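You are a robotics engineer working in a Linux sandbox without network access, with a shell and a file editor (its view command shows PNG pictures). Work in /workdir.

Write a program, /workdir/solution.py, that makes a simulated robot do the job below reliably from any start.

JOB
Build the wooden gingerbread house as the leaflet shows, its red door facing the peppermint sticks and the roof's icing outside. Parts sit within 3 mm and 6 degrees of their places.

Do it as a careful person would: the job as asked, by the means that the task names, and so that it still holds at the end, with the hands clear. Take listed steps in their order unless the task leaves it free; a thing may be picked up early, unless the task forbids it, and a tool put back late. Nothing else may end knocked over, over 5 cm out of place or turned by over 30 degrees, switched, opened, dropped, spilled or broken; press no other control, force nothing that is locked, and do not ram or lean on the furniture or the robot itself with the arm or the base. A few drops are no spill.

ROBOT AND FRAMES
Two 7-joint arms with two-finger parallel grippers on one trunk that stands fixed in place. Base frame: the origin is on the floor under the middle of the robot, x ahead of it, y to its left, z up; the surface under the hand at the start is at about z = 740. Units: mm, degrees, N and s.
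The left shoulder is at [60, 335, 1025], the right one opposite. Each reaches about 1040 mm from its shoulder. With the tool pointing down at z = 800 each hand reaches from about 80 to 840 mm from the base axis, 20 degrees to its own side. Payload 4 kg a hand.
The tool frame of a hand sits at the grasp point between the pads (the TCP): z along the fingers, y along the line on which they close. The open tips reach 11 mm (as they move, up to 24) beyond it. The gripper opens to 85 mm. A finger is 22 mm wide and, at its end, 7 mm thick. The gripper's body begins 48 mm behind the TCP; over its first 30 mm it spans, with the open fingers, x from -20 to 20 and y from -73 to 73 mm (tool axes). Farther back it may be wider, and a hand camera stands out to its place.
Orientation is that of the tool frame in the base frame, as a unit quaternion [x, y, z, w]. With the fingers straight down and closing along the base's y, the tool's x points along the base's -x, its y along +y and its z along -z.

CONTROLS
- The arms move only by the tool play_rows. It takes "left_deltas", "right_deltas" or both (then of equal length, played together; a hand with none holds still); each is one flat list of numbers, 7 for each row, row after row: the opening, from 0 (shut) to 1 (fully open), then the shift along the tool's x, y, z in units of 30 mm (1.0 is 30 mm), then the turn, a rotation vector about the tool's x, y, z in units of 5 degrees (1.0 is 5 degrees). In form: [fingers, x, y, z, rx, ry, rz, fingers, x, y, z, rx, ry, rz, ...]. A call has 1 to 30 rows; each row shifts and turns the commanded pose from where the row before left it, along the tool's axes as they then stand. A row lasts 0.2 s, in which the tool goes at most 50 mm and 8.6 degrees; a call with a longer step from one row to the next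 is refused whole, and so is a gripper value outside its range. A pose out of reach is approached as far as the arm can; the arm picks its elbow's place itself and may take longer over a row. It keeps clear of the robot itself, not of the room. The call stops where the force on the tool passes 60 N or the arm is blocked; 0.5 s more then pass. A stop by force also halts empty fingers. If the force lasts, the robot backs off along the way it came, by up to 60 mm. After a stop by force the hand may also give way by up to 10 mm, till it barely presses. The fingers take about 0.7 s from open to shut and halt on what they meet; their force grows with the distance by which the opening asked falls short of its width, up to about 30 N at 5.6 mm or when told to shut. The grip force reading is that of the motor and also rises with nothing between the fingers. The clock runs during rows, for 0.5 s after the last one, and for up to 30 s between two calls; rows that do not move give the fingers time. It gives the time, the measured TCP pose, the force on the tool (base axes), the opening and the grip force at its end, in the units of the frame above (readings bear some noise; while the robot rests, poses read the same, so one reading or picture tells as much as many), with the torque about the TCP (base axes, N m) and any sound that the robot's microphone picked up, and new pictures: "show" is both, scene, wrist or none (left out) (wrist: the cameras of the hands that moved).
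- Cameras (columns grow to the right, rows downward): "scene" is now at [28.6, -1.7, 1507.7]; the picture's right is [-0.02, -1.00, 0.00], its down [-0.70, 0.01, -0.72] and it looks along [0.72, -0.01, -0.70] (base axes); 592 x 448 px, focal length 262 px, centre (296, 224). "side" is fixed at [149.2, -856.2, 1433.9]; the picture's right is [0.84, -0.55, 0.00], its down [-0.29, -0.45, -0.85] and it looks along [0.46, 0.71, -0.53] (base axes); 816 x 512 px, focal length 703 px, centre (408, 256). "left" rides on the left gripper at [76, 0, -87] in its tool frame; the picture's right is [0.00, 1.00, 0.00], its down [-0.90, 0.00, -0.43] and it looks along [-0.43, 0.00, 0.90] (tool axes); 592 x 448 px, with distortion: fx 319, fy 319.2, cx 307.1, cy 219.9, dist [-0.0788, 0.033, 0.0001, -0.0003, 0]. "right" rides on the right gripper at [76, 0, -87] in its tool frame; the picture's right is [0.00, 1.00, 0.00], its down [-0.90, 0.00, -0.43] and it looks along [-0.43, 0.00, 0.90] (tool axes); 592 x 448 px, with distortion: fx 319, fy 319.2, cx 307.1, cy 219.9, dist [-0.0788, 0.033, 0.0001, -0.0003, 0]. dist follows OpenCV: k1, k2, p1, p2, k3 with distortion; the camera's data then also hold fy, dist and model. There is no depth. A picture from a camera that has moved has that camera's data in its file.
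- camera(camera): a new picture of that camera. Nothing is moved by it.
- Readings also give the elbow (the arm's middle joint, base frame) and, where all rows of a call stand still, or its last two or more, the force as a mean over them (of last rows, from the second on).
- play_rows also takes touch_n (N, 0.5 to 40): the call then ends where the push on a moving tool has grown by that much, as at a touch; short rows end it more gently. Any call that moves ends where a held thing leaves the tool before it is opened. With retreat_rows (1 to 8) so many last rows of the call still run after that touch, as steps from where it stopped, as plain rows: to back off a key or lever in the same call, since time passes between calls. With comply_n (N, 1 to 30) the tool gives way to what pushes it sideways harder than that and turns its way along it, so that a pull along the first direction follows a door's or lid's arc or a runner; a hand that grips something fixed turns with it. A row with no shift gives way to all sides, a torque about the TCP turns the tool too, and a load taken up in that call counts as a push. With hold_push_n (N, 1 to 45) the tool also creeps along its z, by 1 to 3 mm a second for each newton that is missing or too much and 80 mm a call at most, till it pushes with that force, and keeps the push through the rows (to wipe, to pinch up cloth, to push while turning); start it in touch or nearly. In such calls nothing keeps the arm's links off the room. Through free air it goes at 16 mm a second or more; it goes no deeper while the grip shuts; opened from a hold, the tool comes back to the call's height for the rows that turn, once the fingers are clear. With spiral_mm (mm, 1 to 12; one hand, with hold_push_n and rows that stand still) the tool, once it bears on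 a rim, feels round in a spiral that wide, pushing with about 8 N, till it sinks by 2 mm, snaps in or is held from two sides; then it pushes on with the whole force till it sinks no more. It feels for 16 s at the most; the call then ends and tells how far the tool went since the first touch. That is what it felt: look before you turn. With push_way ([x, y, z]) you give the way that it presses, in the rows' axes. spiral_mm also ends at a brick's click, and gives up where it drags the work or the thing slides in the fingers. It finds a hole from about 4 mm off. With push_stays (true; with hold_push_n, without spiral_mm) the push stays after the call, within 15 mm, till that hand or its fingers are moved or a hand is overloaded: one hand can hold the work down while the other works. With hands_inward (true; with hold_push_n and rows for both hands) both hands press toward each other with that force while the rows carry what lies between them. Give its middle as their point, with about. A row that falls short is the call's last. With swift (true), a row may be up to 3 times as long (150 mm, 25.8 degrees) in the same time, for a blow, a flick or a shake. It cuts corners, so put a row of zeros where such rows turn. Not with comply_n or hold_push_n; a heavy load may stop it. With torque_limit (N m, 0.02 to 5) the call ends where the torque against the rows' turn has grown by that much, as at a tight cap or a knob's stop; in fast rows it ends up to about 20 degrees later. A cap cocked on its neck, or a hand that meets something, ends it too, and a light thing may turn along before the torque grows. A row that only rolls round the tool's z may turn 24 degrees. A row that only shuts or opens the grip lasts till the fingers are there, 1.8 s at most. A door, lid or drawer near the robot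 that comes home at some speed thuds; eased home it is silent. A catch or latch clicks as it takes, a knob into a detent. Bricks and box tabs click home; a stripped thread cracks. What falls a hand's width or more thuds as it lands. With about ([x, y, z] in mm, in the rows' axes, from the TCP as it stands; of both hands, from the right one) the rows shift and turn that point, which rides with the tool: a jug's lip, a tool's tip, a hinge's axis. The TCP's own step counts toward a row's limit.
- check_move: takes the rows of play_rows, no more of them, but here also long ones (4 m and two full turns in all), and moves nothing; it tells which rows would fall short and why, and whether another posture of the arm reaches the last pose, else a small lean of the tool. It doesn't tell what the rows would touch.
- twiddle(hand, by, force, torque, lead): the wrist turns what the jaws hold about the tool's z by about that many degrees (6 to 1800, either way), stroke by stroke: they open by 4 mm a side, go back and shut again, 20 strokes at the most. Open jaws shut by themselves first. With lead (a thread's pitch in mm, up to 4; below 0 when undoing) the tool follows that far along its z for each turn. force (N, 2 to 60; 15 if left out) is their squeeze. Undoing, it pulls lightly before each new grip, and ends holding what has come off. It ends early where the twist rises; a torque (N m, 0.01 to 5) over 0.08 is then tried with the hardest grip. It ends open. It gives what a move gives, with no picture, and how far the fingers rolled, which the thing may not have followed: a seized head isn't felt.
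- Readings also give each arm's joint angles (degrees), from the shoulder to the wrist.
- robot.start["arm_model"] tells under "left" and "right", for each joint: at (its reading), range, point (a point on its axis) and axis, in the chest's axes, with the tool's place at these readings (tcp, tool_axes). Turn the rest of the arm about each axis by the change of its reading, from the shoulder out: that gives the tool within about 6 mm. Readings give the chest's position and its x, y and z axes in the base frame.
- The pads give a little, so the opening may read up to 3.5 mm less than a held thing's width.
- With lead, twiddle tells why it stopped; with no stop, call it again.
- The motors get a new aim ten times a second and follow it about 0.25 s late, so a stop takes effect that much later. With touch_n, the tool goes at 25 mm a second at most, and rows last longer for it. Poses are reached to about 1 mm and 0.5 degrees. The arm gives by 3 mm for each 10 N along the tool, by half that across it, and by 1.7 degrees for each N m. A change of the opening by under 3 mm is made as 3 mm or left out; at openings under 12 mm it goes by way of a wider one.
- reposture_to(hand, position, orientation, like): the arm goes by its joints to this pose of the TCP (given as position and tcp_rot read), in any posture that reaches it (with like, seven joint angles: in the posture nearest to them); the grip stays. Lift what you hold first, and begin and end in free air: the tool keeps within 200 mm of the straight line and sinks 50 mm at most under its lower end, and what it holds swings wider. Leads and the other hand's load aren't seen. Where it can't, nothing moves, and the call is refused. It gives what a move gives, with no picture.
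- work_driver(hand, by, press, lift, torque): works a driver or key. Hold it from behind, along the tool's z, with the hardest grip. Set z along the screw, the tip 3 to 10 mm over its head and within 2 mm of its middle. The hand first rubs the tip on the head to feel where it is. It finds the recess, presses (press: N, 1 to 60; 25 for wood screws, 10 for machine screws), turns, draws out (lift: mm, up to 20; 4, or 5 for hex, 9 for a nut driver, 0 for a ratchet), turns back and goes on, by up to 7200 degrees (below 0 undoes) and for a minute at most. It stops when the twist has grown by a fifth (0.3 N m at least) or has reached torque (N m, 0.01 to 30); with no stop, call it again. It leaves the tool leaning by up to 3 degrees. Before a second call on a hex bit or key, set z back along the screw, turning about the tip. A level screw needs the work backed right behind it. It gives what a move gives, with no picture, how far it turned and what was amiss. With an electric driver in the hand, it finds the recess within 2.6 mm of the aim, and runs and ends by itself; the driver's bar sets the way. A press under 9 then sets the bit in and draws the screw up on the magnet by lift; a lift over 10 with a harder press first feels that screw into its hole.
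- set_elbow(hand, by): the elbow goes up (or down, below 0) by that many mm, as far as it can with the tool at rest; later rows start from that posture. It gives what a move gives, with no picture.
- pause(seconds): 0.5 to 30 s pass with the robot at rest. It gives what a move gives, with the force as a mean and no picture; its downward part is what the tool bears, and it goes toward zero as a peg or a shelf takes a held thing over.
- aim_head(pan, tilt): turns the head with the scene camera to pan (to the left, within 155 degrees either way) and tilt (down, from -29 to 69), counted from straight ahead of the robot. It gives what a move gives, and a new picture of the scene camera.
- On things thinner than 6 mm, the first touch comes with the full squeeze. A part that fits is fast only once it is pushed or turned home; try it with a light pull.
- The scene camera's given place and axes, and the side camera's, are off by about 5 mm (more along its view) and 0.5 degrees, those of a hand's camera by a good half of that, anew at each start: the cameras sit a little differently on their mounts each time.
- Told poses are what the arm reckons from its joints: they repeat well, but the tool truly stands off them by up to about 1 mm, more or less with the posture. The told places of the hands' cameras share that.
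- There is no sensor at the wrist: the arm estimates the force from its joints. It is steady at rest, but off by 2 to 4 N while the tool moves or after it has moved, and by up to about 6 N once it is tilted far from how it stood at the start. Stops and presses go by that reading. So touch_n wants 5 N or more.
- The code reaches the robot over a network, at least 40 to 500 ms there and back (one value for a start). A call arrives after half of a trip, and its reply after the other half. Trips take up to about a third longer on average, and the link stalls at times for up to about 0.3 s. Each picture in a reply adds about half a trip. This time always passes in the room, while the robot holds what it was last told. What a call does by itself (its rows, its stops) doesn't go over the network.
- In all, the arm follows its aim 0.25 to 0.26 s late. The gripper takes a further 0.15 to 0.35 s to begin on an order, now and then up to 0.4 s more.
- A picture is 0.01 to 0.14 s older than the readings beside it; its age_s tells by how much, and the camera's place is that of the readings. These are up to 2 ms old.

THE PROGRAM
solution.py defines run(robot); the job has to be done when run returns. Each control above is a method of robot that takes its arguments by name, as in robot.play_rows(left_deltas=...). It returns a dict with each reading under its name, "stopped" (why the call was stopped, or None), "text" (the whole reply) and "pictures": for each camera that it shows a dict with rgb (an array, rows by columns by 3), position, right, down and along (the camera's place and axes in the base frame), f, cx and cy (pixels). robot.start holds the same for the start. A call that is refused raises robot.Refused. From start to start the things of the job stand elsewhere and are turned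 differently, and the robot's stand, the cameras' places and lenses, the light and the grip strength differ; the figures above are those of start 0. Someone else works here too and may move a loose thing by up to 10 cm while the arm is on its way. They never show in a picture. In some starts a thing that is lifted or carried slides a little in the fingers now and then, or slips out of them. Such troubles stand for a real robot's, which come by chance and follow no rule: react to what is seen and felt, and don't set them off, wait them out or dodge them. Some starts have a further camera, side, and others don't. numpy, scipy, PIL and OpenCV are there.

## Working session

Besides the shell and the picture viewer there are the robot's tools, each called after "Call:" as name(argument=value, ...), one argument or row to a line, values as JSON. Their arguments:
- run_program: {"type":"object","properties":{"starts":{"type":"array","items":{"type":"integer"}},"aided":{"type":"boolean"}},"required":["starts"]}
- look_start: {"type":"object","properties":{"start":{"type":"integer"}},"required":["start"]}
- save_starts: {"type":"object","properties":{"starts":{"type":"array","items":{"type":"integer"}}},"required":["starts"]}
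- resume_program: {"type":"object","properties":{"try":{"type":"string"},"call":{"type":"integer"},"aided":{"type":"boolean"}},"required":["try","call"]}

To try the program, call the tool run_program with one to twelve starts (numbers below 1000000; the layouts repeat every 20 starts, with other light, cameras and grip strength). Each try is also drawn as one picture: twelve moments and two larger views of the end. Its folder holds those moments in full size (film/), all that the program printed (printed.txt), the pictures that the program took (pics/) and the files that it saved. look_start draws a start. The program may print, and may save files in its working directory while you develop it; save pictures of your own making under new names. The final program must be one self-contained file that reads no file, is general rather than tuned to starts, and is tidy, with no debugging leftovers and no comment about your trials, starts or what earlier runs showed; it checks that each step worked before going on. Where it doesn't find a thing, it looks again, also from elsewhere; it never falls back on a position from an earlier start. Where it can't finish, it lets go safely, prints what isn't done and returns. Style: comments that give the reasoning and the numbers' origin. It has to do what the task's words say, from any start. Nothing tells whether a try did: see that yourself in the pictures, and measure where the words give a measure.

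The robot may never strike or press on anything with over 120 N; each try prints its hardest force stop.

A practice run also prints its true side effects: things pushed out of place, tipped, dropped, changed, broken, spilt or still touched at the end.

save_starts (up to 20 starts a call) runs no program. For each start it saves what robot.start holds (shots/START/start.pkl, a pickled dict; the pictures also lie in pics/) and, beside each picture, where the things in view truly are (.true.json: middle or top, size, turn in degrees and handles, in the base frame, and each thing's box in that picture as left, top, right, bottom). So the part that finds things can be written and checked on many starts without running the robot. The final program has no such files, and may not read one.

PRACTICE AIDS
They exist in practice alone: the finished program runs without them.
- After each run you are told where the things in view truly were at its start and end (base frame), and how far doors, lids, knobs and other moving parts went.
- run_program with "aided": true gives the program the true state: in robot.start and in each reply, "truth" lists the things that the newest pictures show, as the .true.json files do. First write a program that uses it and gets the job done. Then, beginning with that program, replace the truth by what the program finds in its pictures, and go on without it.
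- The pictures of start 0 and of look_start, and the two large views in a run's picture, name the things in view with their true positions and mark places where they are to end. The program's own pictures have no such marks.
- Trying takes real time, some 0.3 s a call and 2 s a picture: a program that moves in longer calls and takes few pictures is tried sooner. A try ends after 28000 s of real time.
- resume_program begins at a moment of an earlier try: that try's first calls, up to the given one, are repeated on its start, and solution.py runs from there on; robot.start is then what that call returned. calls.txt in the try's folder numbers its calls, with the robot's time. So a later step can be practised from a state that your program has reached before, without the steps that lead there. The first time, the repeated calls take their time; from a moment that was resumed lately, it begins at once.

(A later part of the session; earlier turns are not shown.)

```bash
cd /workdir && cat src/a_geom.py src/d_kit.py src/e_arm.py
```

```text
"""Builds the wooden gingerbread house.

The program knows the kit's shapes and the leaflet's steps, and keeps a model of where everything
is. The head's camera finds the snow base roughly; both hands' cameras are calibrated on it, and
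from then on the model is corrected, before each grasp and each insertion, by fitting its edges to
the hands' pictures. Each part is drawn out of its block, lowered into its place till it touches,
and looked at afterwards. A part that has slipped or been moved is searched for, picked up as it
lies and, if need be, passed between the hands till it is held the right way.
"""
import contextlib
import functools
import itertools
import typing

import cv2
import numpy as np
from scipy.optimize import least_squares
from scipy.spatial import ConvexHull
from scipy.spatial.transform import Rotation


# ---------------------------------------------------------------- poses
# A pose is a 4 x 4 matrix; lengths are in mm and angles in degrees.

def vec(*values):
    return np.array(values, float)


def unit(v):
    return v / np.maximum(np.linalg.norm(v, axis=-1, keepdims=True), 1e-9)


def ranked(rated):
    """From pairs of a merit and a thing: the things, the best first."""
    return [thing for _, thing in sorted(rated, key=lambda pair: -pair[0])]


def pose(position=(0, 0, 0), rotation=None):
    T = np.eye(4)
    T[:3, 3] = position
    if rotation is not None:
        T[:3, :3] = rotation
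    return T


def shift(x=0.0, y=0.0, z=0.0):
    return pose((x, y, z))


def turn(x=0.0, y=0.0, z=0.0):
    """The turn with this rotation vector."""
    return pose(rotation=cv2.Rodrigues(np.radians(vec(x, y, z)))[0])


def step_pose(step):
    """The pose for six numbers: a shift and a rotation vector."""
    return shift(*step[:3]) @ turn(*step[3:])


def pose_step(T):
    return np.r_[T[:3, 3], Rotation.from_matrix(T[:3, :3]).as_rotvec(degrees=True)]


def inverse(T):
    return pose(-T[:3, :3].T @ T[:3, 3], T[:3, :3].T)


def apply(T, points):
    return np.asarray(points) @ T[:3, :3].T + T[:3, 3]


def apart(A, B):
    """How far two poses are apart: mm and degrees."""
    step = pose_step(inverse(A) @ B)
    return np.linalg.norm(step[:3]), np.linalg.norm(step[3:])


UP = vec(0, 0, 1)
FINGERS_DOWN = turn(y=180)


# ---------------------------------------------------------------- the kit

BASE_Z = 774.0      # first guess of the base's top: table 740, pastry board 14, base 20
HOUSE_X = 30.0      # the middle of the house, on the base


class Part(Body):
    """A part of the house. It starts at `seat` on its block; `place` is its pose on the base."""

    def __init__(self, name, kind, shape, block, seat, place):
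        super().__init__(name, shape, seat, block)
        self.kind, self.block, self.seat, self.place = kind, block, seat, place
        self.is_round = kind in ('stick', 'gumdrop')
        # The turns about its own upright after which it looks the same.
        self.turns = range(0, 360, 15) if self.is_round else (0,) if kind == 'roof' or 'door' in name else (0, 180)
        self.state = 'waiting'      # then held and placed; after a fall, lost and then loose
        self.is_pinpointed = False  # while loose: seen closely, and not touched since
        self.troubles = 0
        self.earlier_troubles = 0   # those from before it was last picked up

    def off(self, home):
        """How far its middle is from where it would be at this pose, and how far it is turned: mm and degrees."""
        mm = np.linalg.norm(self.middle - apply(home, self.shape.middle))
        if self.is_round:
            upright = self.pose[:3, 2] @ home[:3, 2]
            return mm, np.degrees(np.arccos(min(1, abs(upright) if self.kind == 'stick' else upright)))
        return mm, min(apart(self.pose, home @ turn(z=yaw))[1] for yaw in self.turns)


def roof_place(side, slope=SLOPE):
    """A roof panel with its foot in the hooks of one side (1 is the left), at this slope."""
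    return (shift(HOUSE_X, side * HOOK[0], HOOK[1]) @ turn(z=-90 * side) @ turn(y=90 - SLOPE)
            @ shift(z=PLATE * np.sin(np.radians(slope - SLOPE))) @ turn(y=SLOPE - slope) @ shift(-PLATE / 2, 0, TAB))


class Kit:
    """The base, the two slotted blocks and the parts, in the order of the leaflet's steps.

    The base's x axis points from the sticks' holes to the house, so the door looks along -x.
    `where` is the base's pose; the blocks' poses are first guesses, which the pictures then correct.
    """

    def __init__(self, where):
        self.base = Body('snow base', snow_base(), where)
        self.board = Body('board', Shape([box('board', (-160, 160), (-380, 380), (-14, 0))]), where @ shift(10, 0, -20))
        self.table = Body('table', Shape([box('table', (-210, 600), (-1500, 630), (-40, 0))]), shift(z=-14), self.board)
        # The leaflets lean back somewhere behind the board, and a wall runs along the table's left end.
        leaflets = Solid('room', *([(220, y, 0), (280, y, 260), (500, y, 260), (500, y, 0)] for y in (-900, 150)))
        side_wall = box('room', (-900, 600), (630, 700), (-40, 1200))
        self.backdrop = Body('backdrop', Shape([leaflets, side_wall]), np.eye(4), self.board)
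        left = Body('left block', slotted_block(
            [slot(x, 0, 6.8, width) for x, width in ((105, 60.8), (55, 60.8), (5, 44.8), (-45, 44.8))]
            + [slot(-100, y, 6.8, 16.8) for y in (-40, 40)]), where @ shift(10, 250, -2))
        right = Body('right block', slotted_block(
            [slot(105, 0, 6.8, 125.8), slot(55, 0, 6.8, 125.8), slot(-5, 0, 16.8, 14.8)]
            + [circle(-45, y, 6.4) for y in (-55, 55)]
            + [circle(-100, y, 4.4) for y in (-55, 0, 55)]), where @ shift(10, -250, -2))
        self.holders = [self.base, left, right]
        self.parts = [
            Part('window gable', 'gable', gable(False), left, shift(105), shift(75)),
            Part('door gable', 'gable', gable(True), left, shift(55), shift(-15)),
            Part('right wall', 'wall', wall(), left, shift(5), shift(HOUSE_X, -50) @ turn(z=-90)),
            Part('left wall', 'wall', wall(), left, shift(-45), shift(HOUSE_X, 50) @ turn(z=-90)),
            Part('right roof panel', 'roof', roof(), right, shift(55), roof_place(-1)),
            Part('left roof panel', 'roof', roof(), right, shift(105), roof_place(1)),
            Part('chimney', 'chimney', chimney(), right, shift(-5), shift(HOUSE_X, 0, 108.5)),
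            Part('left stick', 'stick', stick(), right, shift(-45, 55), shift(-47, 32)),
            Part('right stick', 'stick', stick(), right, shift(-45, -55), shift(-47, -32)),
            Part('left tree', 'tree', tree(), left, shift(-100, -40), shift(-22, 98)),
            Part('right tree', 'tree', tree(), left, shift(-100, 40), shift(-22, -98)),
            Part('red gumdrop', 'gumdrop', gumdrop('red'), right, shift(-100, -55), shift(-76, 80)),
            Part('yellow gumdrop', 'gumdrop', gumdrop('yellow'), right, shift(-100, 55), shift(-80, 0)),
            Part('green gumdrop', 'gumdrop', gumdrop('green'), right, shift(-100, 0), shift(-76, -80))]

    def on(self, holder):
        return [part for part in self.parts if part.parent is holder]

    @property
    def bodies(self):
        """Everything whose place is known."""
        known = [part for part in self.parts if part.state != 'lost']
        return [self.table, self.backdrop, self.board, *self.holders, *known]


# ---------------------------------------------------------------- grasps

class Grasp(typing.NamedTuple):
    """The tool's pose in a part's frame, the opening to come with, and the width between the pads."""
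    pose: np.ndarray
    opening: float
    width: float
    for_placing: bool = False


def placing_grasps(part, side):
    """How the hand of this side holds a part to place it: from above, in each of its like turns."""
    height, aside, tilt, opening, width = dict(
        gable=(98, 0, 0, 32, 6), wall=(58, 0, 0, 26, 6), tree=(58, 0, 0, 26, 6),
        roof=(66, 22, 0, 26, 6),            # beside the notch
        chimney=(50, 0, 0, 50, 30),
        stick=(50, 7, -14, 30, 12),         # for these the hand leans back from the roof's overhang
        gumdrop=(30.5, 4, -12, 36, 21))[part.kind]
    tool = FINGERS_DOWN @ turn(y=tilt) @ shift(aside)
    return [Grasp(shift(z=height) @ turn(z=yaw + 90 * side) @ tool, opening, width, True) for yaw in part.turns]


def pinches(part):
    """Where a part has two parallel faces: a pose midway between them, with y across them, and their distance."""
    across = dict(x=turn(z=90), y=turn(), z=turn(x=90))
    listed = dict(
        gable=[(0, 0, -6, 'y', 60)],
        wall=[(0, 0, -6, 'y', 44), (0, 0, 27, 'z', 78), (0, 30, 33, 'z', 66), (0, -30, 33, 'z', 66),
              (0, 0, 22, 'y', 81.8)],
        tree=[(0, 0, -6, 'y', 16), (0, 0, 0, 'y', 23.6)],
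        roof=[*((5.5, y, 27.5, 'z', 8) for y in (-25, 0, 25)),
              *((0, y, 29.5, 'z', 83) for y in (-56, -40, -24, 24, 40, 56)), (0, 0, 24, 'z', 72)],
        chimney=[(0, 0, -4, 'x', 16), (0, 0, -4, 'y', 14), (0, 0, 30, 'x', 29.6), (0, 0, 24, 'y', 32),
                 (0, 0, 19.75, 'z', 63.5)],
        stick=[(0, 0, z, 'y', 12) for z in (-4, 8, 24, 40)] + [(0, 0, 17.75, 'z', 59.5)],
        gumdrop=[(0, 0, -6, 'y', 8), (0, 0, 7, 'y', 21.5), (0, 0, 4.5, 'z', 32)])[part.kind]
    if part.kind in ('gable', 'wall', 'tree', 'roof'):
        listed += [(0, y, z, 'x', PLATE) for y in range(-54, 55, 18) for z in range(-4, 110, 18)
                   if (part.shape.heights(np.insert(circle(y, z, 4, 4), 0, 0, 1)) < 0).all()]
    spins = [0]
    if part.is_round:       # level across it as it lies, a little off that, and square to it
        spins = np.degrees(np.arctan2(part.pose[2, 1], part.pose[2, 0])) + vec(0, 20, -20, 90)
    return [(turn(z=spin) @ shift(x, y, z) @ across[axis], width) for x, y, z, axis, width in listed
            for spin in (spins if axis == 'y' else spins[:1])]


def shallow_grasps(part):
    """Tool poses all round each pinch, with the fingertips only just at it, and the pinch's width."""
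    return [(middle @ turn(y=angle) @ shift(aside, 0, -finger_tip(width)), width) for middle, width in pinches(part)
            for angle in range(0, 360, 15) for aside in ((0,) if width == PLATE else (0, -6.5, 6.5, -9, 9))]


def hold(part, tool, width):
    """How many square mm of the part both pads would bear on; 0 if the fingers would meet it elsewhere first."""
    pad = np.mgrid[-10:11:2, 0:1, -36.5:0:1.5].reshape(3, -1).T + (0, 0, finger_tip(width))
    bearing = [part.shape.heights(apply(tool, pad + (0, side * (width / 2 - 0.8), 0))) < 0 for side in (1, -1)]
    area = 2 * 1.5 * np.all(bearing, 0).sum()
    free = area and clearance(gripper(round(width + 4)), tool @ shift(z=finger_tip(width) - finger_tip(width + 4)),
                              [Body(part.name, part.shape, np.eye(4))], 2) > 1.1
    return area * free


def way_out(part, grasp):
    """The first move with a part that was loose: back the way the hand came, or out of a hole that it stands in."""
    way = part.pose[:3, 2] if grasp.for_placing else -(part.pose @ grasp.pose)[:3, 2]
    return way * (22 if way[2] > 0.99 else 50)


def room_between(first, second):
    """The gap between two hands, while the second comes to take a part from the first and the first then leaves."""
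    holder = [Body('hand', gripper(round(opening)), first.pose) for opening in (first.width, first.opening)]
    return min(clearance(gripper(round(opening)), second.pose @ shift(z=-back), holder, 12)
               for opening, back in ((second.width, 0), (second.opening, 0), (second.opening, 20)))


def takeovers(part, grasp, side):
    """The placing grasps with which the hand of this side can take the part from this grasp, the roomiest first."""
    options = placing_grasps(part, side)[::2 if part.is_round else 1]
    return ranked([(room, option) for option in options if (room := room_between(grasp, option)) > 3])


def room_to_take_over(part, grasp, side):
    """The most room, up to 12 mm, that the hand of this side would have; -3 if it can't take the part for placing."""
    if grasp.for_placing:
        return 12
    options = takeovers(part, grasp, side)
    return room_between(grasp, options[0]) if options else -3


def stopgaps(part, grasp, side):
    """Grasps with which the other hand can hold the part meanwhile, so that the hand of this side can take it anew."""
    def is_handy(tool):
        """About square to the first hand, and from the part's side, so that its top stays free."""
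        return -0.6 < tool[:3, 2] @ grasp.pose[:3, 2] < 0.1 and -0.1 < tool[2, 2] < 0.6

    def has_room(option):
        alone = [Body(part.name, part.shape, np.eye(4))]
        return (clearance(gripper(round(option.opening)), option.pose, alone, 3) > 2.5
                and room_between(grasp, option) > 4 and takeovers(part, option, side))

    options = [Grasp(tool @ shift(z=8) @ turn(z=roll), min(85, width + 16), width)
               for tool, width in shallow_grasps(part) for roll in (0, 180) if width < 70 and is_handy(tool)]
    options = ranked([(area, option) for option in options if (area := hold(part, option.pose, option.width)) > 30])
    return list(itertools.islice(filter(has_room, options), 4))


# ---------------------------------------------------------------- moving

class Trouble(Exception):
    """A step didn't go as planned; the caller looks again and decides what to do."""


class Shortfall(Trouble):
    """From its present posture the arm can't get to its aim."""


class Failure(Exception):
    """The job can't be finished."""


def hand_pose(position, yaw, lean=(0, 0)):
    """Fingers down, turned by `yaw` about the vertical, then leaned by a level rotation vector."""
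    return pose(position) @ turn(*lean) @ turn(z=yaw) @ FINGERS_DOWN


class Arm:
    """One arm with its gripper and its camera."""

    # A posture well inside all joint ranges, elbow up and outward (the two arms read alike
    # in mirrored postures). With the elbow straight up the arm may flip over at its shoulder.
    POSTURE = [-15.0, 38.0, -55.0, 95.0, 32.0, 65.0, 55.0]
    # The camera in the tool's frame, as the robot's description gives it.
    CAMERA = shift(76.2, 0, -86.9) @ turn(y=-25.45) @ turn(z=90)

    def __init__(self, robot, name):
        self.robot, self.name = robot, name
        self.side = 1 if name == 'left' else -1
        self.hand = Body('hand', gripper(85), np.eye(4))
        # Corrections: of the arm's base, of the camera's mount and colours, and of the tool's told position.
        self.world, self.mount, self.white, self.offset = np.eye(4), np.eye(4), vec(200, 200, 200), np.zeros(3)
        self.load = self.grasp = None
        self.is_wound_up = True     # its joints may be far from POSTURE
        self.backdrop = None        # what the elbow has to keep off
        self.model = robot.start['arm_model'][name]
        self.chest = pose(robot.start['chest position'], np.transpose(robot.start['chest axes']))
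        self.read(robot.start)
        self.opening = self.width

    @property
    def at(self):
        return self.hand.local

    def read(self, reply):
        self.width = reply[self.name + '_grip_width']
        self.joints = np.array(reply[self.name + '_joint angles'])
        self.hand.local = self.world @ pose(self.offset + reply[self.name + '_position'],
                                            Rotation.from_quat(reply[self.name + '_tcp_rot']).as_matrix())
        self.hand.shape = gripper(int(np.clip(round(self.width), 0, 85)))
        if self.load and self.width < self.grasp.width - 4:      # the pads give by up to 3.5 mm
            part, self.load = self.load, None
            part.put(part.pose, None)
            part.state = 'lost'
            raise Trouble('the %s slipped out of the fingers' % part.name)
        return reply

    def steps(self, waypoints, step, swing):
        """Poses along straight lines through the waypoints, at most `step` mm and `swing` degrees apart."""
        poses = [self.at]
        for goal in waypoints:
            way, about = goal[:3, 3] - poses[-1][:3, 3], pose_step(inverse(poses[-1]) @ goal)[3:]
            count = int(max(1, np.ceil(np.linalg.norm(way) / step), np.ceil(np.linalg.norm(about) / swing)))
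            poses += [pose(share * way) @ poses[-1] @ turn(*share * about) for share in np.arange(1, count + 1) / count]
        return poses[1:]

    def deltas(self, poses):
        """One row to each pose. They count from the measured pose, which makes up for what the tool lags behind."""
        steps = (pose_step(inverse(A) @ B) for A, B in zip([self.at, *poses], poses))
        return {self.name + '_deltas': [float(value) for step in steps
                                        for value in (min(1, self.opening / 85), *step[:3] / 30, *step[3:] / 5)]}

    def can_follow(self, waypoints, then=()):
        poses = self.steps([*waypoints[::-(len(waypoints) // 12 + 1)][::-1], *then], 400, 80)
        return 'would fall short' not in self.robot.check_move(**self.deltas(poses[:30]))['text']

    def linkage(self, joints):
        """At these joint angles: a point on each joint's axis, the axes, and the tool's pose."""
        T, points, axes = self.chest, [], []
        for point, axis, angle in zip(vec(*self.model['point']), vec(*self.model['axis']), joints - self.model['at']):
            points.append(apply(T, point))
            axes.append(T[:3, :3] @ axis)
            T = T @ pose(point) @ turn(*axis * angle) @ pose(-point)
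        return np.array(points), np.array(axes), T @ pose(self.model['tcp'], np.transpose(self.model['tool_axes']))

    def elbow_gaps(self, poses):
        """How far the elbow is from the backdrop, now and at each pose. The arm turns its joints
        as little as it can, so a pseudo-inverse foretells the elbow's place to a few mm. To keep
        a joint from passing its end, though, it swings the elbow, by up to 5 mm for each degree."""
        joints, (low, high) = self.joints, np.transpose(self.model['range'])
        points, axes, tool = self.linkage(joints)
        elbows, swings = [points[3]], [0]
        for goal in poses:
            for _ in range(2):
                miss = pose_step(inverse(tool) @ goal).reshape(2, 3) @ tool[:3, :3].T
                rates = np.c_[np.radians(np.cross(axes, tool[:3, 3] - points)), axes].T
                joints = joints + np.clip(np.linalg.pinv(rates) @ miss.ravel(), -20, 20)
                points, axes, tool = self.linkage(joints)
            elbows.append(points[3])
            swings.append(5 * max(0, *joints - high, *low - joints))
        return self.backdrop.shape.heights(apply(inverse(self.backdrop.pose), elbows)) - swings

    def safe_stretch(self, poses):
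        """As many of the poses as leave the elbow room; where there are none, the elbow is first swung up and in."""
        for _ in range(4):
            gaps = self.elbow_gaps(poses)
            # The elbow is 55 mm in radius; where it is too near already, it may at least go no nearer.
            tight = np.flatnonzero(gaps[1:] < min(90, gaps[0] - 3))
            if not len(tight) or tight[0] > 0:
                return poses[:tight[0]] if len(tight) else poses
            self.read(self.robot.set_elbow(hand=self.name, by=40))
        self.is_wound_up = True
        raise Shortfall('the %s elbow would meet the wall' % self.name)

    def move(self, *waypoints, step=40.0, swing=7.5, touch=None):
        """Goes through the waypoints. With `touch` (N) it stops at a touch and then gives True."""
        poses, options = self.steps(waypoints, step, swing), dict(touch_n=touch) if touch else {}
        while poses:
            stretch = self.safe_stretch(poses[:30])
            stopped = self.read(self.robot.play_rows(**self.deltas(stretch), **options))['stopped']
            self.is_wound_up |= self.joints[1] < 12 or self.joints[5] < 0      # shoulder or wrist about to flip over
            if stopped and "row's line" in stopped:
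                return True
            if stopped:
                raise Trouble(stopped)
            mm, degrees = apart(self.at, stretch[-1])
            if mm > 15 or degrees > 5:
                self.is_wound_up = True
                raise Shortfall('the %s hand fell short of its aim' % self.name)
            poses = poses[len(stretch):]
            poses[:1] = self.steps(poses[:1], step, swing)      # what it lags must not make the next row too long
        return False

    def grip(self, opening):
        self.opening = opening
        self.move(self.at)

    def reposture(self, goal):
        self.read(self.robot.reposture_to(hand=self.name, position=goal[:3, 3].tolist(), like=self.POSTURE,
                                          orientation=Rotation.from_matrix(goal[:3, :3]).as_quat().tolist()))
        self.is_wound_up = False

    def look(self):
        """A picture, once the arm has stopped creeping. The camera's told pose repeats to 0.1 mm
        in any posture and the tool's only to 1 mm, so the tool's pose is taken from the camera's."""
        self.read(self.robot.pause(seconds=0.5))
        view = View(self.robot.camera(camera=self.name)['pictures'][self.name], self.mount, self.white, self.world)
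        tool = view.told @ inverse(self.CAMERA)
        self.offset = self.offset + tool[:3, 3] - self.at[:3, 3]
        self.hand.local = tool
        return view

    def yaw_and_lean(self, T):
        """The arguments of hand_pose for T. The last joint can't pass its stop, which it meets when the
        hand is turned some 35 degrees inward from yaw 0, so yaw counts on from there."""
        axis = np.cross(-UP, T[:3, 2])
        lean = unit(axis) * np.degrees(np.arctan2(np.linalg.norm(axis), -T[2, 2]))
        level = turn(*-lean) @ T @ FINGERS_DOWN
        yaw = np.degrees(np.arctan2(level[1, 0], level[0, 0]))
        return self.side * ((self.side * yaw + 40) % 360 - 40), lean[:2]

    def outward_yaw(self, T):
        """The yaw toward the arm's own side; at 90 the last joint is at ease and the camera on the outside."""
        return self.side * self.yaw_and_lean(T)[0]

    def between(self, A, B, mm=400, degrees=30):
        """Poses from A to B, at most so far apart, that turn the way which the last joint allows."""
        (yaw_a, lean_a), (yaw_b, lean_b) = self.yaw_and_lean(A), self.yaw_and_lean(B)
        way = B[:3, 3] - A[:3, 3]
        count = int(max(np.linalg.norm(way) / mm, np.linalg.norm([yaw_b - yaw_a, *(lean_b - lean_a)]) / degrees)) + 1
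        return [hand_pose(A[:3, 3] + s * way, yaw_a + s * (yaw_b - yaw_a), lean_a + s * (lean_b - lean_a))
                for s in np.arange(count + 1) / count]


def calibrate(arm, base, sightings):
    """Finds how a hand's camera sits on its mount, and with that where the base is.

    The base stands level and still while the hand turns and leans over it. A sighting is a view,
    the base's pose as fitted to that view alone, and the fit's information.
    """
    start = base.pose
    unseen = np.diag([0.15 ** 2] * 3 + [0.04 ** 2] * 3)     # scatter of the told camera poses

    def misses(x):
        out = [x[:3] / 4, x[3:6] / 0.4, pose_step(start @ step_pose(x[6:]))[3:5] / 0.02]
        for view, seen, information in sightings:
            expected = view.pose @ inverse(view.told @ step_pose(x[:6])) @ start @ step_pose(x[6:])
            root = np.linalg.cholesky(np.linalg.inv(information + np.eye(6) * 1e-3) + unseen)
            out.append(np.linalg.solve(root, pose_step(inverse(seen) @ expected)))
        return np.concatenate(out)

    x = least_squares(misses, np.zeros(12), loss='soft_l1').x
    arm.mount = step_pose(x[:6])
    base.put(start @ step_pose(x[6:]), None)
    return abs(misses(x)[8:]).max()
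```

```bash
cd /workdir && cat src/f_job.py
```

```text
# ---------------------------------------------------------------- the bench

GOOD_MATCH = 0.6    # share of edges found: 0.7 to 0.95 where a body is, under 0.4 where it isn't
ROOM = 22.0         # kept free around what is carried; it may have slid 18 mm down the fingers


def lifted(T, height):
    return shift(z=height) @ T


class Bench:
    """The two arms and the kit: getting about without touching anything, and keeping track of things."""

    def __init__(self, robot):
        self.robot = robot
        self.left, self.right = self.arms = [Arm(robot, name) for name in ('left', 'right')]
        self.kit = Kit(shift(500, 0, BASE_Z))
        self.random = np.random.default_rng(0)

    def other(self, arm):
        return self.right if arm is self.left else self.left

    def arm_for(self, point):
        """The arm on this point's side, at ease, once the other is out of its way."""
        arm = self.left if point[1] > self.kit.board.pose[1, 3] else self.right
        self.park(self.other(arm))
        if arm.is_wound_up:
            self.park(arm)
        return arm

    # ------------------------------------------------------------ getting about

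    def gap(self, arm, tool, limit, opening, apart_from=()):
        """How near the hand would come to anything but its load, with the tool at this pose."""
        others = [b for b in (*self.kit.bodies, self.other(arm).hand) if b not in (arm.load, *apart_from)]
        limit = clearance(gripper(round(opening)), tool, others, limit)
        # The house stands only by its own weight, and the lightest brush would put it out of true.
        house = [b for b in others if b.parent is self.kit.base]
        return clearance(knuckles(round(opening)), tool, house, limit + 6) - 6

    def open_above(self, arm, tool, room, opening):
        """Whether the hand has this much room at this pose, and on its way down to it."""
        return all(self.gap(arm, lifted(tool, height), room, opening) >= room for height in (0, 25, 50, 90, 140))

    def relief(self):
        """A map of the heights that a hand has to stay above, in cells of 4 mm; gives its look-up and its top."""
        corner = self.kit.base.pose[:2, 3] - 800

        def cells(points):
            return tuple(np.clip((points[:, :2] - corner) / 4, 0, 399).astype(int).T)

        heights = np.full((400, 400), self.kit.base.pose[2, 3], np.float32)
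        for part in self.kit.parts:
            if part.state not in ('held', 'lost'):
                points = apply(part.pose, np.vstack([part.shape.frame, part.shape.skin[0]]))
                np.maximum.at(heights, cells(points), points[:, 2])
        heights = cv2.dilate(heights, cv2.getStructuringElement(cv2.MORPH_ELLIPSE, (9, 9)))
        return lambda points: heights[cells(points)] + ROOM, heights.max() + ROOM

    def step_clear(self, arm):
        """Steps aside if the hand or its load would come near something on its way up, such as a gable's hook."""
        others = [body for body in self.kit.bodies if body is not arm.load]

        def room(aside):
            ways = [aside / 2 + 5 * UP, *(aside + height * UP for height in range(10, 150, 10))]
            gap = min(self.gap(arm, pose(way) @ arm.at, 10, arm.width) for way in ways)
            if arm.load:
                gap = min(clearance(arm.load.shape, pose(way) @ arm.load.pose, others, gap) for way in ways)
            return gap

        if room(np.zeros(3)) < 5:
            asides = [vec(x, y, 0) for length in (15, 35, 60) for x, y in circle(0, 0, length, 8)]
            aside = max([np.zeros(3), *asides], key=lambda aside: room(aside) - np.linalg.norm(aside) / 20)
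            arm.move(pose(aside + 10 * UP) @ arm.at, step=7)

    def routes(self, arm, goal):
        """Ways to the goal, the best first: straight up, across, and straight down.

        An empty hand crosses above everything. A part is carried as low as there is room, in a bow
        round what stands in the way, so that it has not far to fall if it slips.
        """
        relief, top = self.relief()
        outline = gripper(round(max(arm.opening, arm.width))).frame
        if arm.load:
            outline = np.vstack([outline, apply(arm.load.local, arm.load.shape.frame)])
        line = arm.between(arm.at, goal, 25, 7.5) if arm.load else arm.between(arm.at, goal)
        across = np.cross(UP, goal[:3, 3] - arm.at[:3, 3])
        rated = []
        for bow in (0, 0.15, -0.15, 0.3, -0.3) if arm.load else (0,):
            poses = [pose(across * bow * np.sin(np.pi * s)) @ T for s, T in zip(np.linspace(0, 1, len(line)), line)]
            needs = vec(*(T[2, 3] + ((relief(p) if arm.load else top) - p[:, 2]).max()
                          for T in poses for p in [apply(T, outline)]))
            needs = np.max([needs, np.r_[arm.at[2, 3], needs[:-1]], np.r_[needs[1:], goal[2, 3]]], axis=0)
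            heights = np.minimum(np.maximum.accumulate(needs), np.maximum.accumulate(needs[::-1])[::-1])
            # It stays over the board, well away from the table's edge and the leaflet.
            astray = max(abs(apply(inverse(self.kit.board.pose), T[:3, 3])[0]) for T in poses) - 125
            rated.append((-heights.mean() - 30 * abs(bow) - 3 * max(astray, 0),
                          [lifted(T, height - T[2, 3]) for T, height in zip(poses, heights)] + [goal]))
        return ranked(rated)

    def try_travel(self, arm, goal, stay_high=False, then=()):
        """Goes to the goal, or to above it, if the arm can get there and on through the poses `then`."""
        self.step_clear(arm)
        other = self.other(arm)
        obstacles = [body for body in (other.hand, other.load, self.kit.backdrop) if body]
        hand = gripper(round(max(arm.opening, arm.width)))
        least = min(12, clearance(hand, arm.at, obstacles, 13) - 1)
        for waypoints in self.routes(arm, goal):
            if (all(clearance(hand, T, obstacles, 12) >= least for T in arm.steps(waypoints, 50, 20))
                    and arm.can_follow(waypoints, then)):
                # A part that slips from a slow hand doesn't roll far.
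                arm.move(*waypoints[:-1] if stay_high else waypoints, step=22 if arm.load else 40)
                return True
        return False

    def travel(self, arm, goal, stay_high=False):
        """Like try_travel, but if need be it starts afresh from the easy posture."""
        if not self.try_travel(arm, goal, stay_high):
            arm.is_wound_up = True
            self.park(arm)
            if not self.try_travel(arm, goal, stay_high):
                raise Trouble('the %s hand cannot get there' % arm.name)

    def park(self, arm):
        """Beside the base, higher than any part, where neither the other arm nor the head's view is hindered.

        Over many moves the joints drift from their easy posture; here they are brought back to it.
        """
        rest = self.kit.board.pose @ hand_pose((20, arm.side * 310, 260), arm.side * 90)
        with contextlib.suppress(Shortfall):
            if apart(arm.at, rest)[0] > 10:
                self.try_travel(arm, rest)
        if apart(arm.at, rest)[0] > 10:
            arm.is_wound_up = True
            with contextlib.suppress(Shortfall):
                arm.move(lifted(arm.at, max(0, rest[2, 3] + 40 - arm.at[2, 3])))
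            if arm.at[2, 3] < self.relief()[1] + 20:
                arm.read(self.robot.set_elbow(hand=arm.name, by=60))
                raise Trouble('the %s hand cannot rise clear of the parts' % arm.name)
        if arm.is_wound_up:
            with contextlib.suppress(self.robot.Refused):       # with a load it may find no way
                arm.reposture(rest)
        if apart(arm.at, rest)[0] > 10:
            raise Trouble('the %s hand cannot get out of the way' % arm.name)

    # ------------------------------------------------------------ looking

    def look(self, arm):
        view = arm.look()
        view.hands = [Body('hand', each.hand.shape, each.at) for each in self.arms]
        return view

    def look_from(self, arm, yaw, target, distances, part=None):
        """A view of the target from one side, as close and as low as there is room; None if there is none."""
        arm.opening = 85
        obstacles = [b for b in (*self.kit.bodies, self.other(arm).hand) if b is not part]
        for distance, lean in itertools.product(distances, (20, 0)):
            tool = hand_pose((0, 0, 0), yaw) @ turn(y=-lean)
            tool = pose(target - apply(tool @ Arm.CAMERA, (0, 0, distance))) @ tool
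            sight = np.linspace(apply(tool, Arm.CAMERA[:3, 3]), target, 100)[:-8]
            if part and any(b.shape.gap(apply(inverse(b.pose), sight), 1) < 0 for b in obstacles):
                continue
            if self.open_above(arm, tool, 25, 85) and self.try_travel(arm, tool):
                return self.look(arm)
        return None

    def look_round(self, arm, target, distances, part=None, count=3):
        """Views of the target from `count` sides, if there are so many; with a part, from sides that don't hide it."""
        yaws = [arm.side * yaw for yaw in (0, 90, 180, 270)]
        if arm.outward_yaw(arm.at) > 135:
            yaws[:3] = yaws[2::-1]
        views = (self.look_from(arm, yaw, target, distances, part) for yaw in yaws)
        views = list(itertools.islice(filter(None, views), count))
        if not views:
            arm.is_wound_up = True
            raise Trouble('the %s hand finds nowhere to look from' % arm.name)
        return views

    # ------------------------------------------------------------ finding the kit

    def lay_out(self, where):
        """Sets the model of the kit up round a base at this pose."""
        self.kit = Kit(where)
        for arm in self.arms:
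            arm.backdrop = self.kit.backdrop

    def find_base(self, pictures):
        """Finds the base, to some 20 mm, in the first of these pictures that shows it."""
        for picture in pictures.values():
            view, base = View(picture), Body('snow base', self.kit.base.shape, shift(500, 0, BASE_Z))
            view.hands = [arm.hand for arm in self.arms]
            sweep(view, base, [], 300, range(-40, 41, 20), 20)
            if sweep(view, base, [], 24, range(-15, 16, 3), 4) > 0.8:
                return self.lay_out(base.pose)
        raise Trouble('the snow base is not to be seen')

    def calibrate(self, arm, agreed=None):
        """Shows the empty base to the hand's camera from four sides, one of them aslant."""
        base, sightings = self.kit.base, []
        arm.opening = 50
        for yaw, lean, height in ((90, -30, 80), (180, 0, 100), (90, 0, 100), (0, 0, 100)):
            self.travel(arm, base.pose @ hand_pose((0, 0, height), arm.side * yaw, (arm.side * lean, 0)) @ shift(20))
            view = self.look(arm)
            level = base.pose
            fit = self.follow(base, view, tilt=0.5)
            sightings.append((view, base.pose, fit.information))
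            # A ring on the base's white top gives the camera's colour cast.
            white_ring = apply(base.pose, np.insert(circle(0, 0, 65), 2, 0, 1))
            snow = np.median(view.sample(view.project(white_ring), view.raw), 0)
            base.put(pose(base.pose[:3, 3], level[:3, :3]), None)
        if calibrate(arm, base, sightings) > 6:
            raise Trouble('the snow base was moved while the %s camera was looking at it' % arm.name)
        arm.white = 200 * snow / snow.mean()
        # The two arms' told poses differ by a few mm; the second is made to agree with the first.
        if agreed is not None and apart(agreed, base.pose)[0] < 6:
            arm.world = agreed @ inverse(base.pose)
            base.put(agreed, None)

    def follow(self, holder, view, tilt=0.01):
        """Corrects the pose of the base or a block, which stay level, from a hand's view; gives the fit.

        A pose that is off along one axis still explains the edges that run that way. So unless
        a fit is plainly right, the holder is also sought nearby and far off, and the best fit counts.
        """
        before, parts, rated = holder.pose, self.kit.on(holder), []
        # The white base is plain to see by itself, whatever has befallen the house; a block is told by its parts too.
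        riders = [] if holder is self.kit.base else parts

        def fitted(riders):
            fit = Fit(holder, [view], self.kit.bodies, (4, 4, 3, tilt, tilt, 2), riders=riders, reaches=(12, 6, 3))
            return fit if fit.count > 60 else None

        for sweeps in ([], [(24, range(-6, 7, 3), 4)], [(120, range(-30, 31, 10), 12), (16, range(-8, 9, 2), 4)]):
            holder.put(before, None)
            for span, turns, step in sweeps:
                sweep(view, holder, parts, span, turns, step)
            if fit := fitted(riders):
                if fit.match > 0.78:
                    return fit
                rated.append((fit.match, (fit, holder.pose)))
        for fit, T in ranked(rated)[:1]:
            holder.put(T, None)
            # A move takes more proof than a stay. Where a part has left its hole, the bare block still fits.
            if fit.match > (0.5 if apart(before, T)[0] < 3 else 0.68) or (fit := fitted([])) and fit.match > 0.7:
                return fit
        holder.put(before, None)
        raise Trouble('the %s is not where it was' % holder.name)

    def go_over(self, arm, holder, goal):
        """Travels to above goal() and looks, till the holder has stayed where it was expected."""
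        for _ in range(4):
            self.travel(arm, goal(), stay_high=True)
            before, view = holder.pose, self.look(arm)
            try:
                self.follow(holder, view)
                if apart(before, holder.pose)[0] < 10:
                    return view
            except Trouble:     # from higher up, all the ground over which it can have moved is in view
                arm.move(lifted(arm.at, max(0, holder.pose[2, 3] + 320 - arm.at[2, 3])))
                self.follow(holder, self.look(arm))
        raise Trouble('the %s keeps moving' % holder.name)

    # ------------------------------------------------------------ finding parts

    def pinpoint(self, part, views):
        """Corrects the pose of a part that is roughly known; gives whether the views show it."""
        before = part.pose
        fit = best_fit(part, views, self.kit.bodies, [before])
        if fit.match < 0.7 or part.state == 'loose':
            cells = apply(before, part.shape.middle) + np.mgrid[-40:41:4, -40:41:4, -40:41:4].reshape(3, -1).T
            fit = locate(part, views, self.kit.bodies, cells, [part.pose])
        # The fingers tell that a held part is there, and hide much of it.
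        if fit.match > (0.3 if part.state == 'held' and part.off(before)[0] < 5 else 0.5) and fit.count > 30:
            return True
        part.put(before, part.parent)
        return False

    def close_views(self, arm, part):
        return self.look_round(arm, part.middle, (180, 230, 290, 350), part)

    def look_closely(self, part, views):
        """Pinpoints a part that is loose, or may be."""
        part.put(part.pose, None)
        part.state = 'loose'
        part.is_pinpointed = self.pinpoint(part, views)
        if not part.is_pinpointed:
            part.state = 'lost'
        return part.is_pinpointed

    def find(self, part):
        """Searches for a part: round where it was last, then over the whole board and the table about it."""
        board = self.kit.board.pose
        last = np.r_[part.middle[:2], board[2, 3]]
        spots = [apply(board, (x, y, 0)) for x in (-40, 140) for y in (-480, -240, 0, 240, 480)]
        for spot in [last, *sorted(spots, key=lambda spot: np.linalg.norm(spot - last))]:
            arm = self.arm_for(spot)
            try:
                views = self.look_round(arm, spot, (340, 400))
            except Trouble:
                continue
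            # The fall may have shifted the holder on which it landed.
            with contextlib.suppress(Trouble):
                self.follow(min(self.kit.holders, key=lambda holder: np.linalg.norm(holder.middle - spot)), views[0])
            cells = spot + np.mgrid[-200:201:5, -200:201:5, -12:150:5].reshape(3, -1).T
            for _ in range(3):
                fit = locate(part, views, self.kit.bodies, cells)
                seen = part.middle
                resting = -13 < clearance(part.shape, part.pose, self.kit.bodies, 12) < 12
                is_likely = fit.match > 0.4 and fit.count > 30 and resting
                if is_likely and self.look_closely(part, self.close_views(self.arm_for(seen), part)):
                    return
                cells = cells[np.linalg.norm(cells - seen, axis=1) > part.shape.radius]
        raise Failure('the %s is nowhere on the table' % part.name)

    def seems_home(self, part, views):
        """Whether these views show a waiting or placed part in its hole, or too little of it to tell otherwise."""
        home = part.pose
        fit = Fit(part, views, self.kit.bodies, (1.5, 1.5, 1.5, 2, 2, 2), home @ pose(part.shape.middle))
        mm, degrees = part.off(home)
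        part.put(home, part.parent)
        return fit.match > 0.55 and mm < 2.2 and degrees < 4 or fit.count < 12 * len(views)

    def verify(self, arm, part, views):
        """Whether a part is in its hole, by a close look if these views leave a doubt; if not, it is loose or lost."""
        if self.seems_home(part, views) or self.seems_home(part, views := self.close_views(arm, part)):
            return True
        holder, local, state, home = part.parent, part.local, part.state, part.pose
        seen = self.look_closely(part, views)
        mm, degrees = part.off(home)
        if seen and (mm < 2.6 and degrees < 5.2 or state == 'waiting' and mm < 7 and degrees < 8):
            part.parent, part.local, part.state = holder, local, state
        return part.state == state
```

```bash
cd /workdir && sed -n 1,290p src/g_job.py
```

```text
# ---------------------------------------------------------------- the job

class Job(Bench):
    """Building the house, and putting right what goes wrong on the way."""

    # ------------------------------------------------------------ picking

    def take(self, arm, part, grasp):
        """Comes along the tool's axis to the grasp and shuts the fingers on the part; backs off if that fails."""
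        goal = part.pose @ grasp.pose
        arm.move(goal @ shift(z=-45))
        touched = arm.move(goal @ shift(z=-10), step=5, touch=10) or arm.move(goal, step=4, touch=10)
        short = pose_step(inverse(arm.at) @ goal)
        if not touched or short[2] < 1.5:
            arm.grip(0)
            # The opening tells whether they hold it as planned; it reads up to 3.5 mm too little.
            if -3.5 < arm.width - grasp.width < 3:
                # The pads centre the part and square it up; along them it stays as it was.
                local = step_pose(short * (1, 0, 1, 0, 1, 0)) @ inverse(grasp.pose)
                part.parent, part.local, part.state = arm.hand, local, 'held'
                arm.load, arm.grasp = part, grasp
                return
            arm.grip(grasp.opening)
        arm.move(goal @ shift(z=-50), step=10)
        raise Trouble('the fingers did not get hold of the %s' % part.name)

    def pick(self, part):
        """Draws a part out of its block."""
        arm = self.arm_for(part.middle)
        grasp = placing_grasps(part, arm.side)[0]
        arm.opening = grasp.opening
        view = self.go_over(arm, part.block, lambda: part.pose @ grasp.pose @ shift(z=-50))
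        if not self.seems_home(part, [view]):
            if not self.verify(arm, part, [view]):
                return
            arm.opening = grasp.opening
            self.go_over(arm, part.block, lambda: part.pose @ grasp.pose @ shift(z=-50))
        self.take(arm, part, grasp)
        arm.move(lifted(arm.at, TAB + 8), step=7)

    def fitting_grasps(self, arm, part):
        """The grasps that a loose part's neighbours leave room for, each with a merit, the best first."""
        def room(tool, width):
            return self.gap(arm, part.pose @ tool, 2, width, [part])

        def lean(tool):
            return np.degrees(np.arccos(np.clip(-part.pose[2, :3] @ tool[:3, 2], -1, 1)))

        def deepened(tool, width):
            for deeper in (tool @ shift(z=depth) for depth in (12, 8, 5, 3.5, 2.5, 1.5)):
                if room(deeper, width) > 0.3 and (area := hold(part, deeper, width)) > 20:
                    return deeper, area
            return tool, 0

        # A placing grasp spares the hand-over. Any other is the better the more of the pads bears on the
        # part, the nearer it is to the part's middle, and the more the fingers have left to open.
        rated = [(2.5 - abs(arm.outward_yaw(part.pose @ grasp.pose) - 90) / 900, grasp)
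                 for grasp in placing_grasps(part, arm.side)
                 if lean(grasp.pose) < 55 and room(grasp.pose, grasp.width) > 1]
        for tool, width in shallow_grasps(part):
            if lean(tool) < 62 and room(tool, width) > 0.3:
                tool, area = deepened(tool, width)
                lever = np.linalg.norm(apply(tool, (0, 0, finger_tip(width))) - part.shape.middle)
                merit = min(area, 120) / 120 - lever / 200 + min(85 - width, 10) / 10
                rated += [(merit, Grasp(tool @ turn(z=roll), min(85, width + 18), width)) for roll in (0, 180) if area]
        return sorted(((merit - lean(grasp.pose) / 70, grasp) for merit, grasp in rated), key=lambda pair: -pair[0])

    def loose_grasps(self, arm, part):
        """The grasps with which a loose part can be got at, lifted and then placed, the most promising first."""
        others, rated = [body for body in self.kit.bodies if body is not part], []
        for merit, grasp in self.fitting_grasps(arm, part):
            # There are hundreds much alike, so only the best 30 of each width are looked into.
            if sum(other.width == grasp.width for _, other in rated) >= 30:
                continue
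            tool = part.pose @ grasp.pose
            # The fingers come as wide as there is room for; their tips may all but graze the ground.
            for opening in (grasp.opening, min(grasp.opening, grasp.width + 11), min(grasp.opening, grasp.width + 6)):
                spare = min(self.gap(arm, tool @ shift(z=-back), 5, opening, [part]) for back in (3, 12, 25, 50))
                if spare > 1.5 and clearance(gripper(round(opening)), tool, [part], 1) > 0.5:
                    break
            else:
                continue
            grasp = grasp._replace(opening=opening)
            snag = min(clearance(part.shape, pose(share * way_out(part, grasp)) @ part.pose, others, 0)
                       for share in (0.4, 0.7, 1))
            if snag > -5 and self.open_above(arm, tool @ shift(z=-50), 6, opening):
                # The more room there is, also for the other hand to take it over, the better.
                # After a trouble chance has a say, so that the same grasp isn't tried over and over.
                merit += spare / 8 + min(opening - grasp.width, 14) / 20 + snag / 5
                merit += room_to_take_over(part, grasp, -arm.side) / 10 - abs(arm.outward_yaw(tool) - 90) / 600
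                rated.append((merit + self.random.normal(0, 0.1 * part.troubles), grasp))
        return (grasp for grasp in ranked(rated)
                if grasp.for_placing or takeovers(part, grasp, -arm.side) or stopgaps(part, grasp, arm.side))

    def fetch(self, part):
        """Picks up a loose part, by whatever grasp fits it as it lies."""
        arm = self.arm_for(part.middle)
        part.is_pinpointed = False
        for grasp in itertools.islice(self.loose_grasps(arm, part), 12):
            arm.opening = grasp.opening
            if self.try_travel(arm, part.pose @ grasp.pose @ shift(z=-50), then=[part.pose @ grasp.pose]):
                break
        else:
            return self.drag(arm, part)
        # From here the camera's errors weigh least; but a single view says little about depth.
        before, view = part.pose, self.look(arm)
        fit = Fit(part, [view], self.kit.bodies, (1.2, 1.2, 0.4, 0.3, 0.3, 0.6), pose(part.middle))
        if fit.count < 25 or fit.match < GOOD_MATCH:
            part.put(before, None)
            if fit.count >= 25 and fit.match < 0.3:
                raise Trouble('the %s no longer lies where it did' % part.name)
        self.take(arm, part, grasp)
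        arm.move(pose(way_out(part, grasp)) @ arm.at, step=7)

    def poke(self, arm, part, point, normal, way):
        """Brings the shut fingertips against a part at this point of a face, then moves them by `way`."""
        arm.opening = 0
        corners = [(x, y, finger_tip(0)) for x in (-11, 11) for y in (-6.5, 6.5)]
        leans = [(0, 0), *circle(0, 0, 25, 8), *circle(0, 0, 45, 12), *circle(0, 0, 60, 12)]
        for lean, yaw in itertools.product(leans, (90, 0, 180)):
            tool = hand_pose((0, 0, 0), arm.side * yaw, lean)
            tips = apply(tool, corners)
            tool = pose(point - tips[tips @ normal < (tips @ normal).min() + 1].mean(0)) @ tool
            start = pose(10 * normal) @ tool
            stroke_poses = (start @ shift(z=-25), start, tool, pose(way / 2) @ tool, pose(way) @ tool)
            if (clearance(gripper(0), start, [part], 8) > 7.5 and self.open_above(arm, start @ shift(z=-50), 6, 0)
                    and all(self.gap(arm, T, 3, 0, [part]) > 2.5 for T in stroke_poses)
                    and self.try_travel(arm, start @ shift(z=-50), then=[start])):
                arm.move(start, step=10)
                if normal[2] > 0.5:
                    # From the touch, each mm deeper makes some 3 N, with which friction takes the part along.
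                    # A free part follows at 8 N; one that has stayed behind may be wedged and gets up to 20.
                    arm.move(pose(-4 * normal) @ tool, step=2, touch=5)
                    pressing = pose(-np.clip(1.5 + part.troubles, 2.5, 7) * normal) @ arm.at
                    arm.move(pressing, pose(way) @ pressing, step=3, touch=35)
                else:
                    arm.move(tool, pose(way) @ tool, step=3, touch=10)
                arm.move(pose(12 * normal) @ arm.at, pose(12 * normal) @ arm.at @ shift(z=-50), step=10)
                return True
        return False

    def drag_ways(self, arm, part):
        """Free level ways for a loose part: first those at whose end a grasp fits, then those toward more room."""
        lying, others = part.pose, [body for body in self.kit.bodies if body is not part]
        standing = [body for body in others if isinstance(body, Part)]
        points = apply(lying, part.shape.skin[0][:400]) + 2 * UP

        def overlap(way):
            return sum((body.shape.heights(apply(inverse(body.pose), points + way)) < -1).mean() for body in others)

        def merit(way):
            off_board = max(0, abs(apply(inverse(self.kit.board.pose), part.middle + way)[0]) - 110)
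            room = clearance(part.shape, pose(way) @ lying, standing, 40) - off_board
            return room / 12 - np.linalg.norm(way) / 150 + self.random.normal(0, 0.2 + 0.1 * part.troubles)

        ways = [self.kit.base.pose[:3, :2] @ way for length in (30, 60, 90, 120) for way in circle(0, 0, length, 12)]
        ways = ranked([(merit(way), way) for way in ways
                       if max(map(overlap, np.linspace(0, way, 12))) < overlap(0) + 0.02])
        for way in ways[:16]:
            part.put(pose(way) @ lying, None)
            fits = any(self.loose_grasps(arm, part))
            part.put(lying, None)
            if fits:
                yield way
        yield from ways[:8]

    def drag(self, arm, part):
        """No grasp fits the part where it lies, so it is pushed by an edge, or else drawn by its top."""
        points, normals = apply(part.pose, part.shape.skin[0]), part.shape.skin[1] @ part.pose[:3, :3].T
        for way in self.drag_ways(arm, part):
            # The nearer the finger is to the line through the part's middle, the less the part turns.
            order = np.argsort(np.linalg.norm(np.cross(points - part.middle, unit(way)), axis=1))
            pushing = order[normals[order] @ unit(way) < -0.7]
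            # A drawing finger slips ahead a little, so the top has to go on for 10 mm before it.
            goes_on = part.shape.heights(apply(inverse(part.pose), points + 10 * unit(way) - 3 * UP)) < 0
            drawing = order[(goes_on & (normals[:, 2] > 0.6))[order]]
            if any(self.poke(arm, part, points[k], normals[k], way) for k in (*pushing[:12:2], *drawing[:120:15])):
                part.put(pose(0.9 * way) @ part.pose, None)
                raise Trouble('the %s had to be moved clear' % part.name)
        raise Trouble('no finger gets at the %s' % part.name)

    # ------------------------------------------------------------ from hand to hand

    def meetings(self, giver, grasp):
        """Poses of the held part at which the other hand can take it: the hands lean alike, each to its own side."""
        part = giver.load
        first, second = inverse(part.local), grasp.pose
        inward = unit(first[:3, 2] - second[:3, 2])
        down = first[:3, 2] + second[:3, 2] - 0.05 * first[:3, 0]
        down = unit(down - inward * (down @ inward))
        level = pose(rotation=[giver.side * np.cross(inward, down), -giver.side * inward, -down])
        level = level @ pose(-part.shape.middle)
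        others, hand = [body for body in self.kit.bodies if body is not part], gripper(round(grasp.opening))
        shapes = ((part.shape, np.eye(4)), (giver.hand.shape, first), (hand, second), (hand, second @ shift(z=-90)))

        def free(T):
            return all(clearance(shape, lifted(T, height) @ local, others, 25) >= 25
                       for height in (0, 45, 90) for shape, local in shapes)

        # The part is held as low as may be, and over the board, in case it falls.
        swings = [(0, 0, 0), (0, -20, 0), (0, 0, 25), (0, 0, -25), (20, 0, 0), (-20, 0, 0)]
        for swing in np.roll(swings, part.earlier_troubles - part.troubles, 0):     # after a trouble, another one first
            spots = (self.kit.board.pose @ shift(x, y, z) @ turn(*swing) @ level
                     for z in range(70, 330, 20) for y in (0, giver.side * 130, -giver.side * 130) for x in (-60, 30))
            yield from itertools.islice(filter(free, spots), 1)

    def hand_over(self, giver):
        """Passes the part to the other hand, which takes it for placing, or else so that it can pass it back."""
        part, taker = giver.load, self.other(giver)
        held = giver.grasp._replace(pose=inverse(part.local))
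        for grasp in takeovers(part, held, taker.side)[:3] or stopgaps(part, held, giver.side):
            taker.opening = grasp.opening
            if any(taker.can_follow(taker.between(taker.at, T @ grasp.pose @ shift(z=-90)), [T @ grasp.pose])
                   and self.try_travel(giver, T @ inverse(part.local))
                   and self.try_travel(taker, part.pose @ grasp.pose @ shift(z=-90))
                   for T in self.meetings(giver, grasp)):
                break
        else:
            raise Trouble('the hands cannot meet to pass the %s' % part.name)

        planned = part.pose @ grasp.pose

        def check_room():
            # The meeting place has 25 mm to spare round both hands, and no more.
            is_far = max(apart(planned, part.pose @ grasp.pose)) > 20
            if is_far or room_between(held._replace(pose=inverse(part.local)), grasp) < 2:
                raise Trouble('the %s has moved in the fingers' % part.name)

        try:
            views = [self.look(giver), self.look(taker)]
            if not self.pinpoint(part, views):
                raise Trouble('the %s is not seen in the fingers' % part.name)
            # It may have been found in another of its like turns.
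            grasp = min((grasp._replace(pose=turn(z=yaw) @ grasp.pose) for yaw in part.turns),
                        key=lambda like: apart(part.pose @ like.pose, taker.at)[1])
            check_room()
            taker.move(part.pose @ grasp.pose @ shift(z=-45))
            views.append(self.look(taker))
            Fit(part, views, self.kit.bodies, (1, 1, 1, 1, 1, 1), part.pose @ pose(part.shape.middle))
            # The giver's views tell how the part is turned; where it is for the taker, the taker's own tell better.
            Fit(part, views[1:], self.kit.bodies, (1, 1, 0.5, 0.1, 0.1, 0.1), part.pose @ grasp.pose @ shift(z=15))
            check_room()
            self.take(taker, part, grasp)
        except Trouble:
            taker.move(taker.at @ shift(z=-60))
            raise
        giver.load = None
        giver.grip(held.opening)
        giver.move(giver.at @ shift(z=-25), step=6)
        giver.move(giver.at @ shift(z=-50))
        self.measure_hold(taker, [self.look(giver), self.look(taker)])
        self.park(giver)

    def measure_hold(self, arm, views):
        """How the part sits in the fingers. It lies flat between the pads, so the views only have to tell the rest."""
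        part, before = arm.load, arm.load.pose
        round_part = 1.5 if part.is_round else 0.2
        fit = Fit(part, views, self.kit.bodies, (0.6, 0.1, 1, round_part / 3, 1.5, round_part), arm.at @ shift(z=15))
        if fit.match < 0.5:
            part.put(before, arm.hand)

    # ------------------------------------------------------------ placing

    def look_at_load(self, arm):
        """Looks at the base and at how the part sits in the fingers; gives how far it has slid down.

        From the hand's camera a slide looks much like a shift sideways, and a turn of a degree
        is within the view's error; so the part counts as unmoved unless a move fits clearly better.
        """
        part, view = arm.load, self.look(arm)
        held, rated = part.pose, []
        across = arm.at[:3, 1]
        down = unit(np.cross(np.cross(across, -UP), across))        # the steepest way along the pads
        frame = pose(apply(arm.at, (0, 0, 12)), np.c_[np.cross(across, down), across, down])
        for slide, swing in ((0, 0.25), (0, 1.5), (4, 1), (8, 1), (12, 1), (16, 1)):
            part.put(pose(slide * down) @ held, arm.hand)
            swing = 0.25 if part.kind == 'gumdrop' else swing       # it is too round to show a turn
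            fit = Fit(part, [view], self.kit.bodies, (0.3, 0.3, 2, 0.3, swing, 0.3), frame)
            needs_proof = slide > 0 or swing > 1 and abs(fit.step[4]) < 1.6
            # A plate's long edges fit at any slide; only its few cross edges pin that down, so they count extra.
            pinned = min(fit.information[2, 2], 20) / 100
            rated.append((fit.match + pinned - 0.08 * needs_proof, part.pose if fit.match > 0.5 else held))
        seen = ranked(rated)[0]
        part.put(seen, arm.hand)
        before = self.kit.base.pose
        self.follow(self.kit.base, view)
        if apart(before, self.kit.base.pose)[0] > 8:
            raise Trouble('the snow base has been moved')
```

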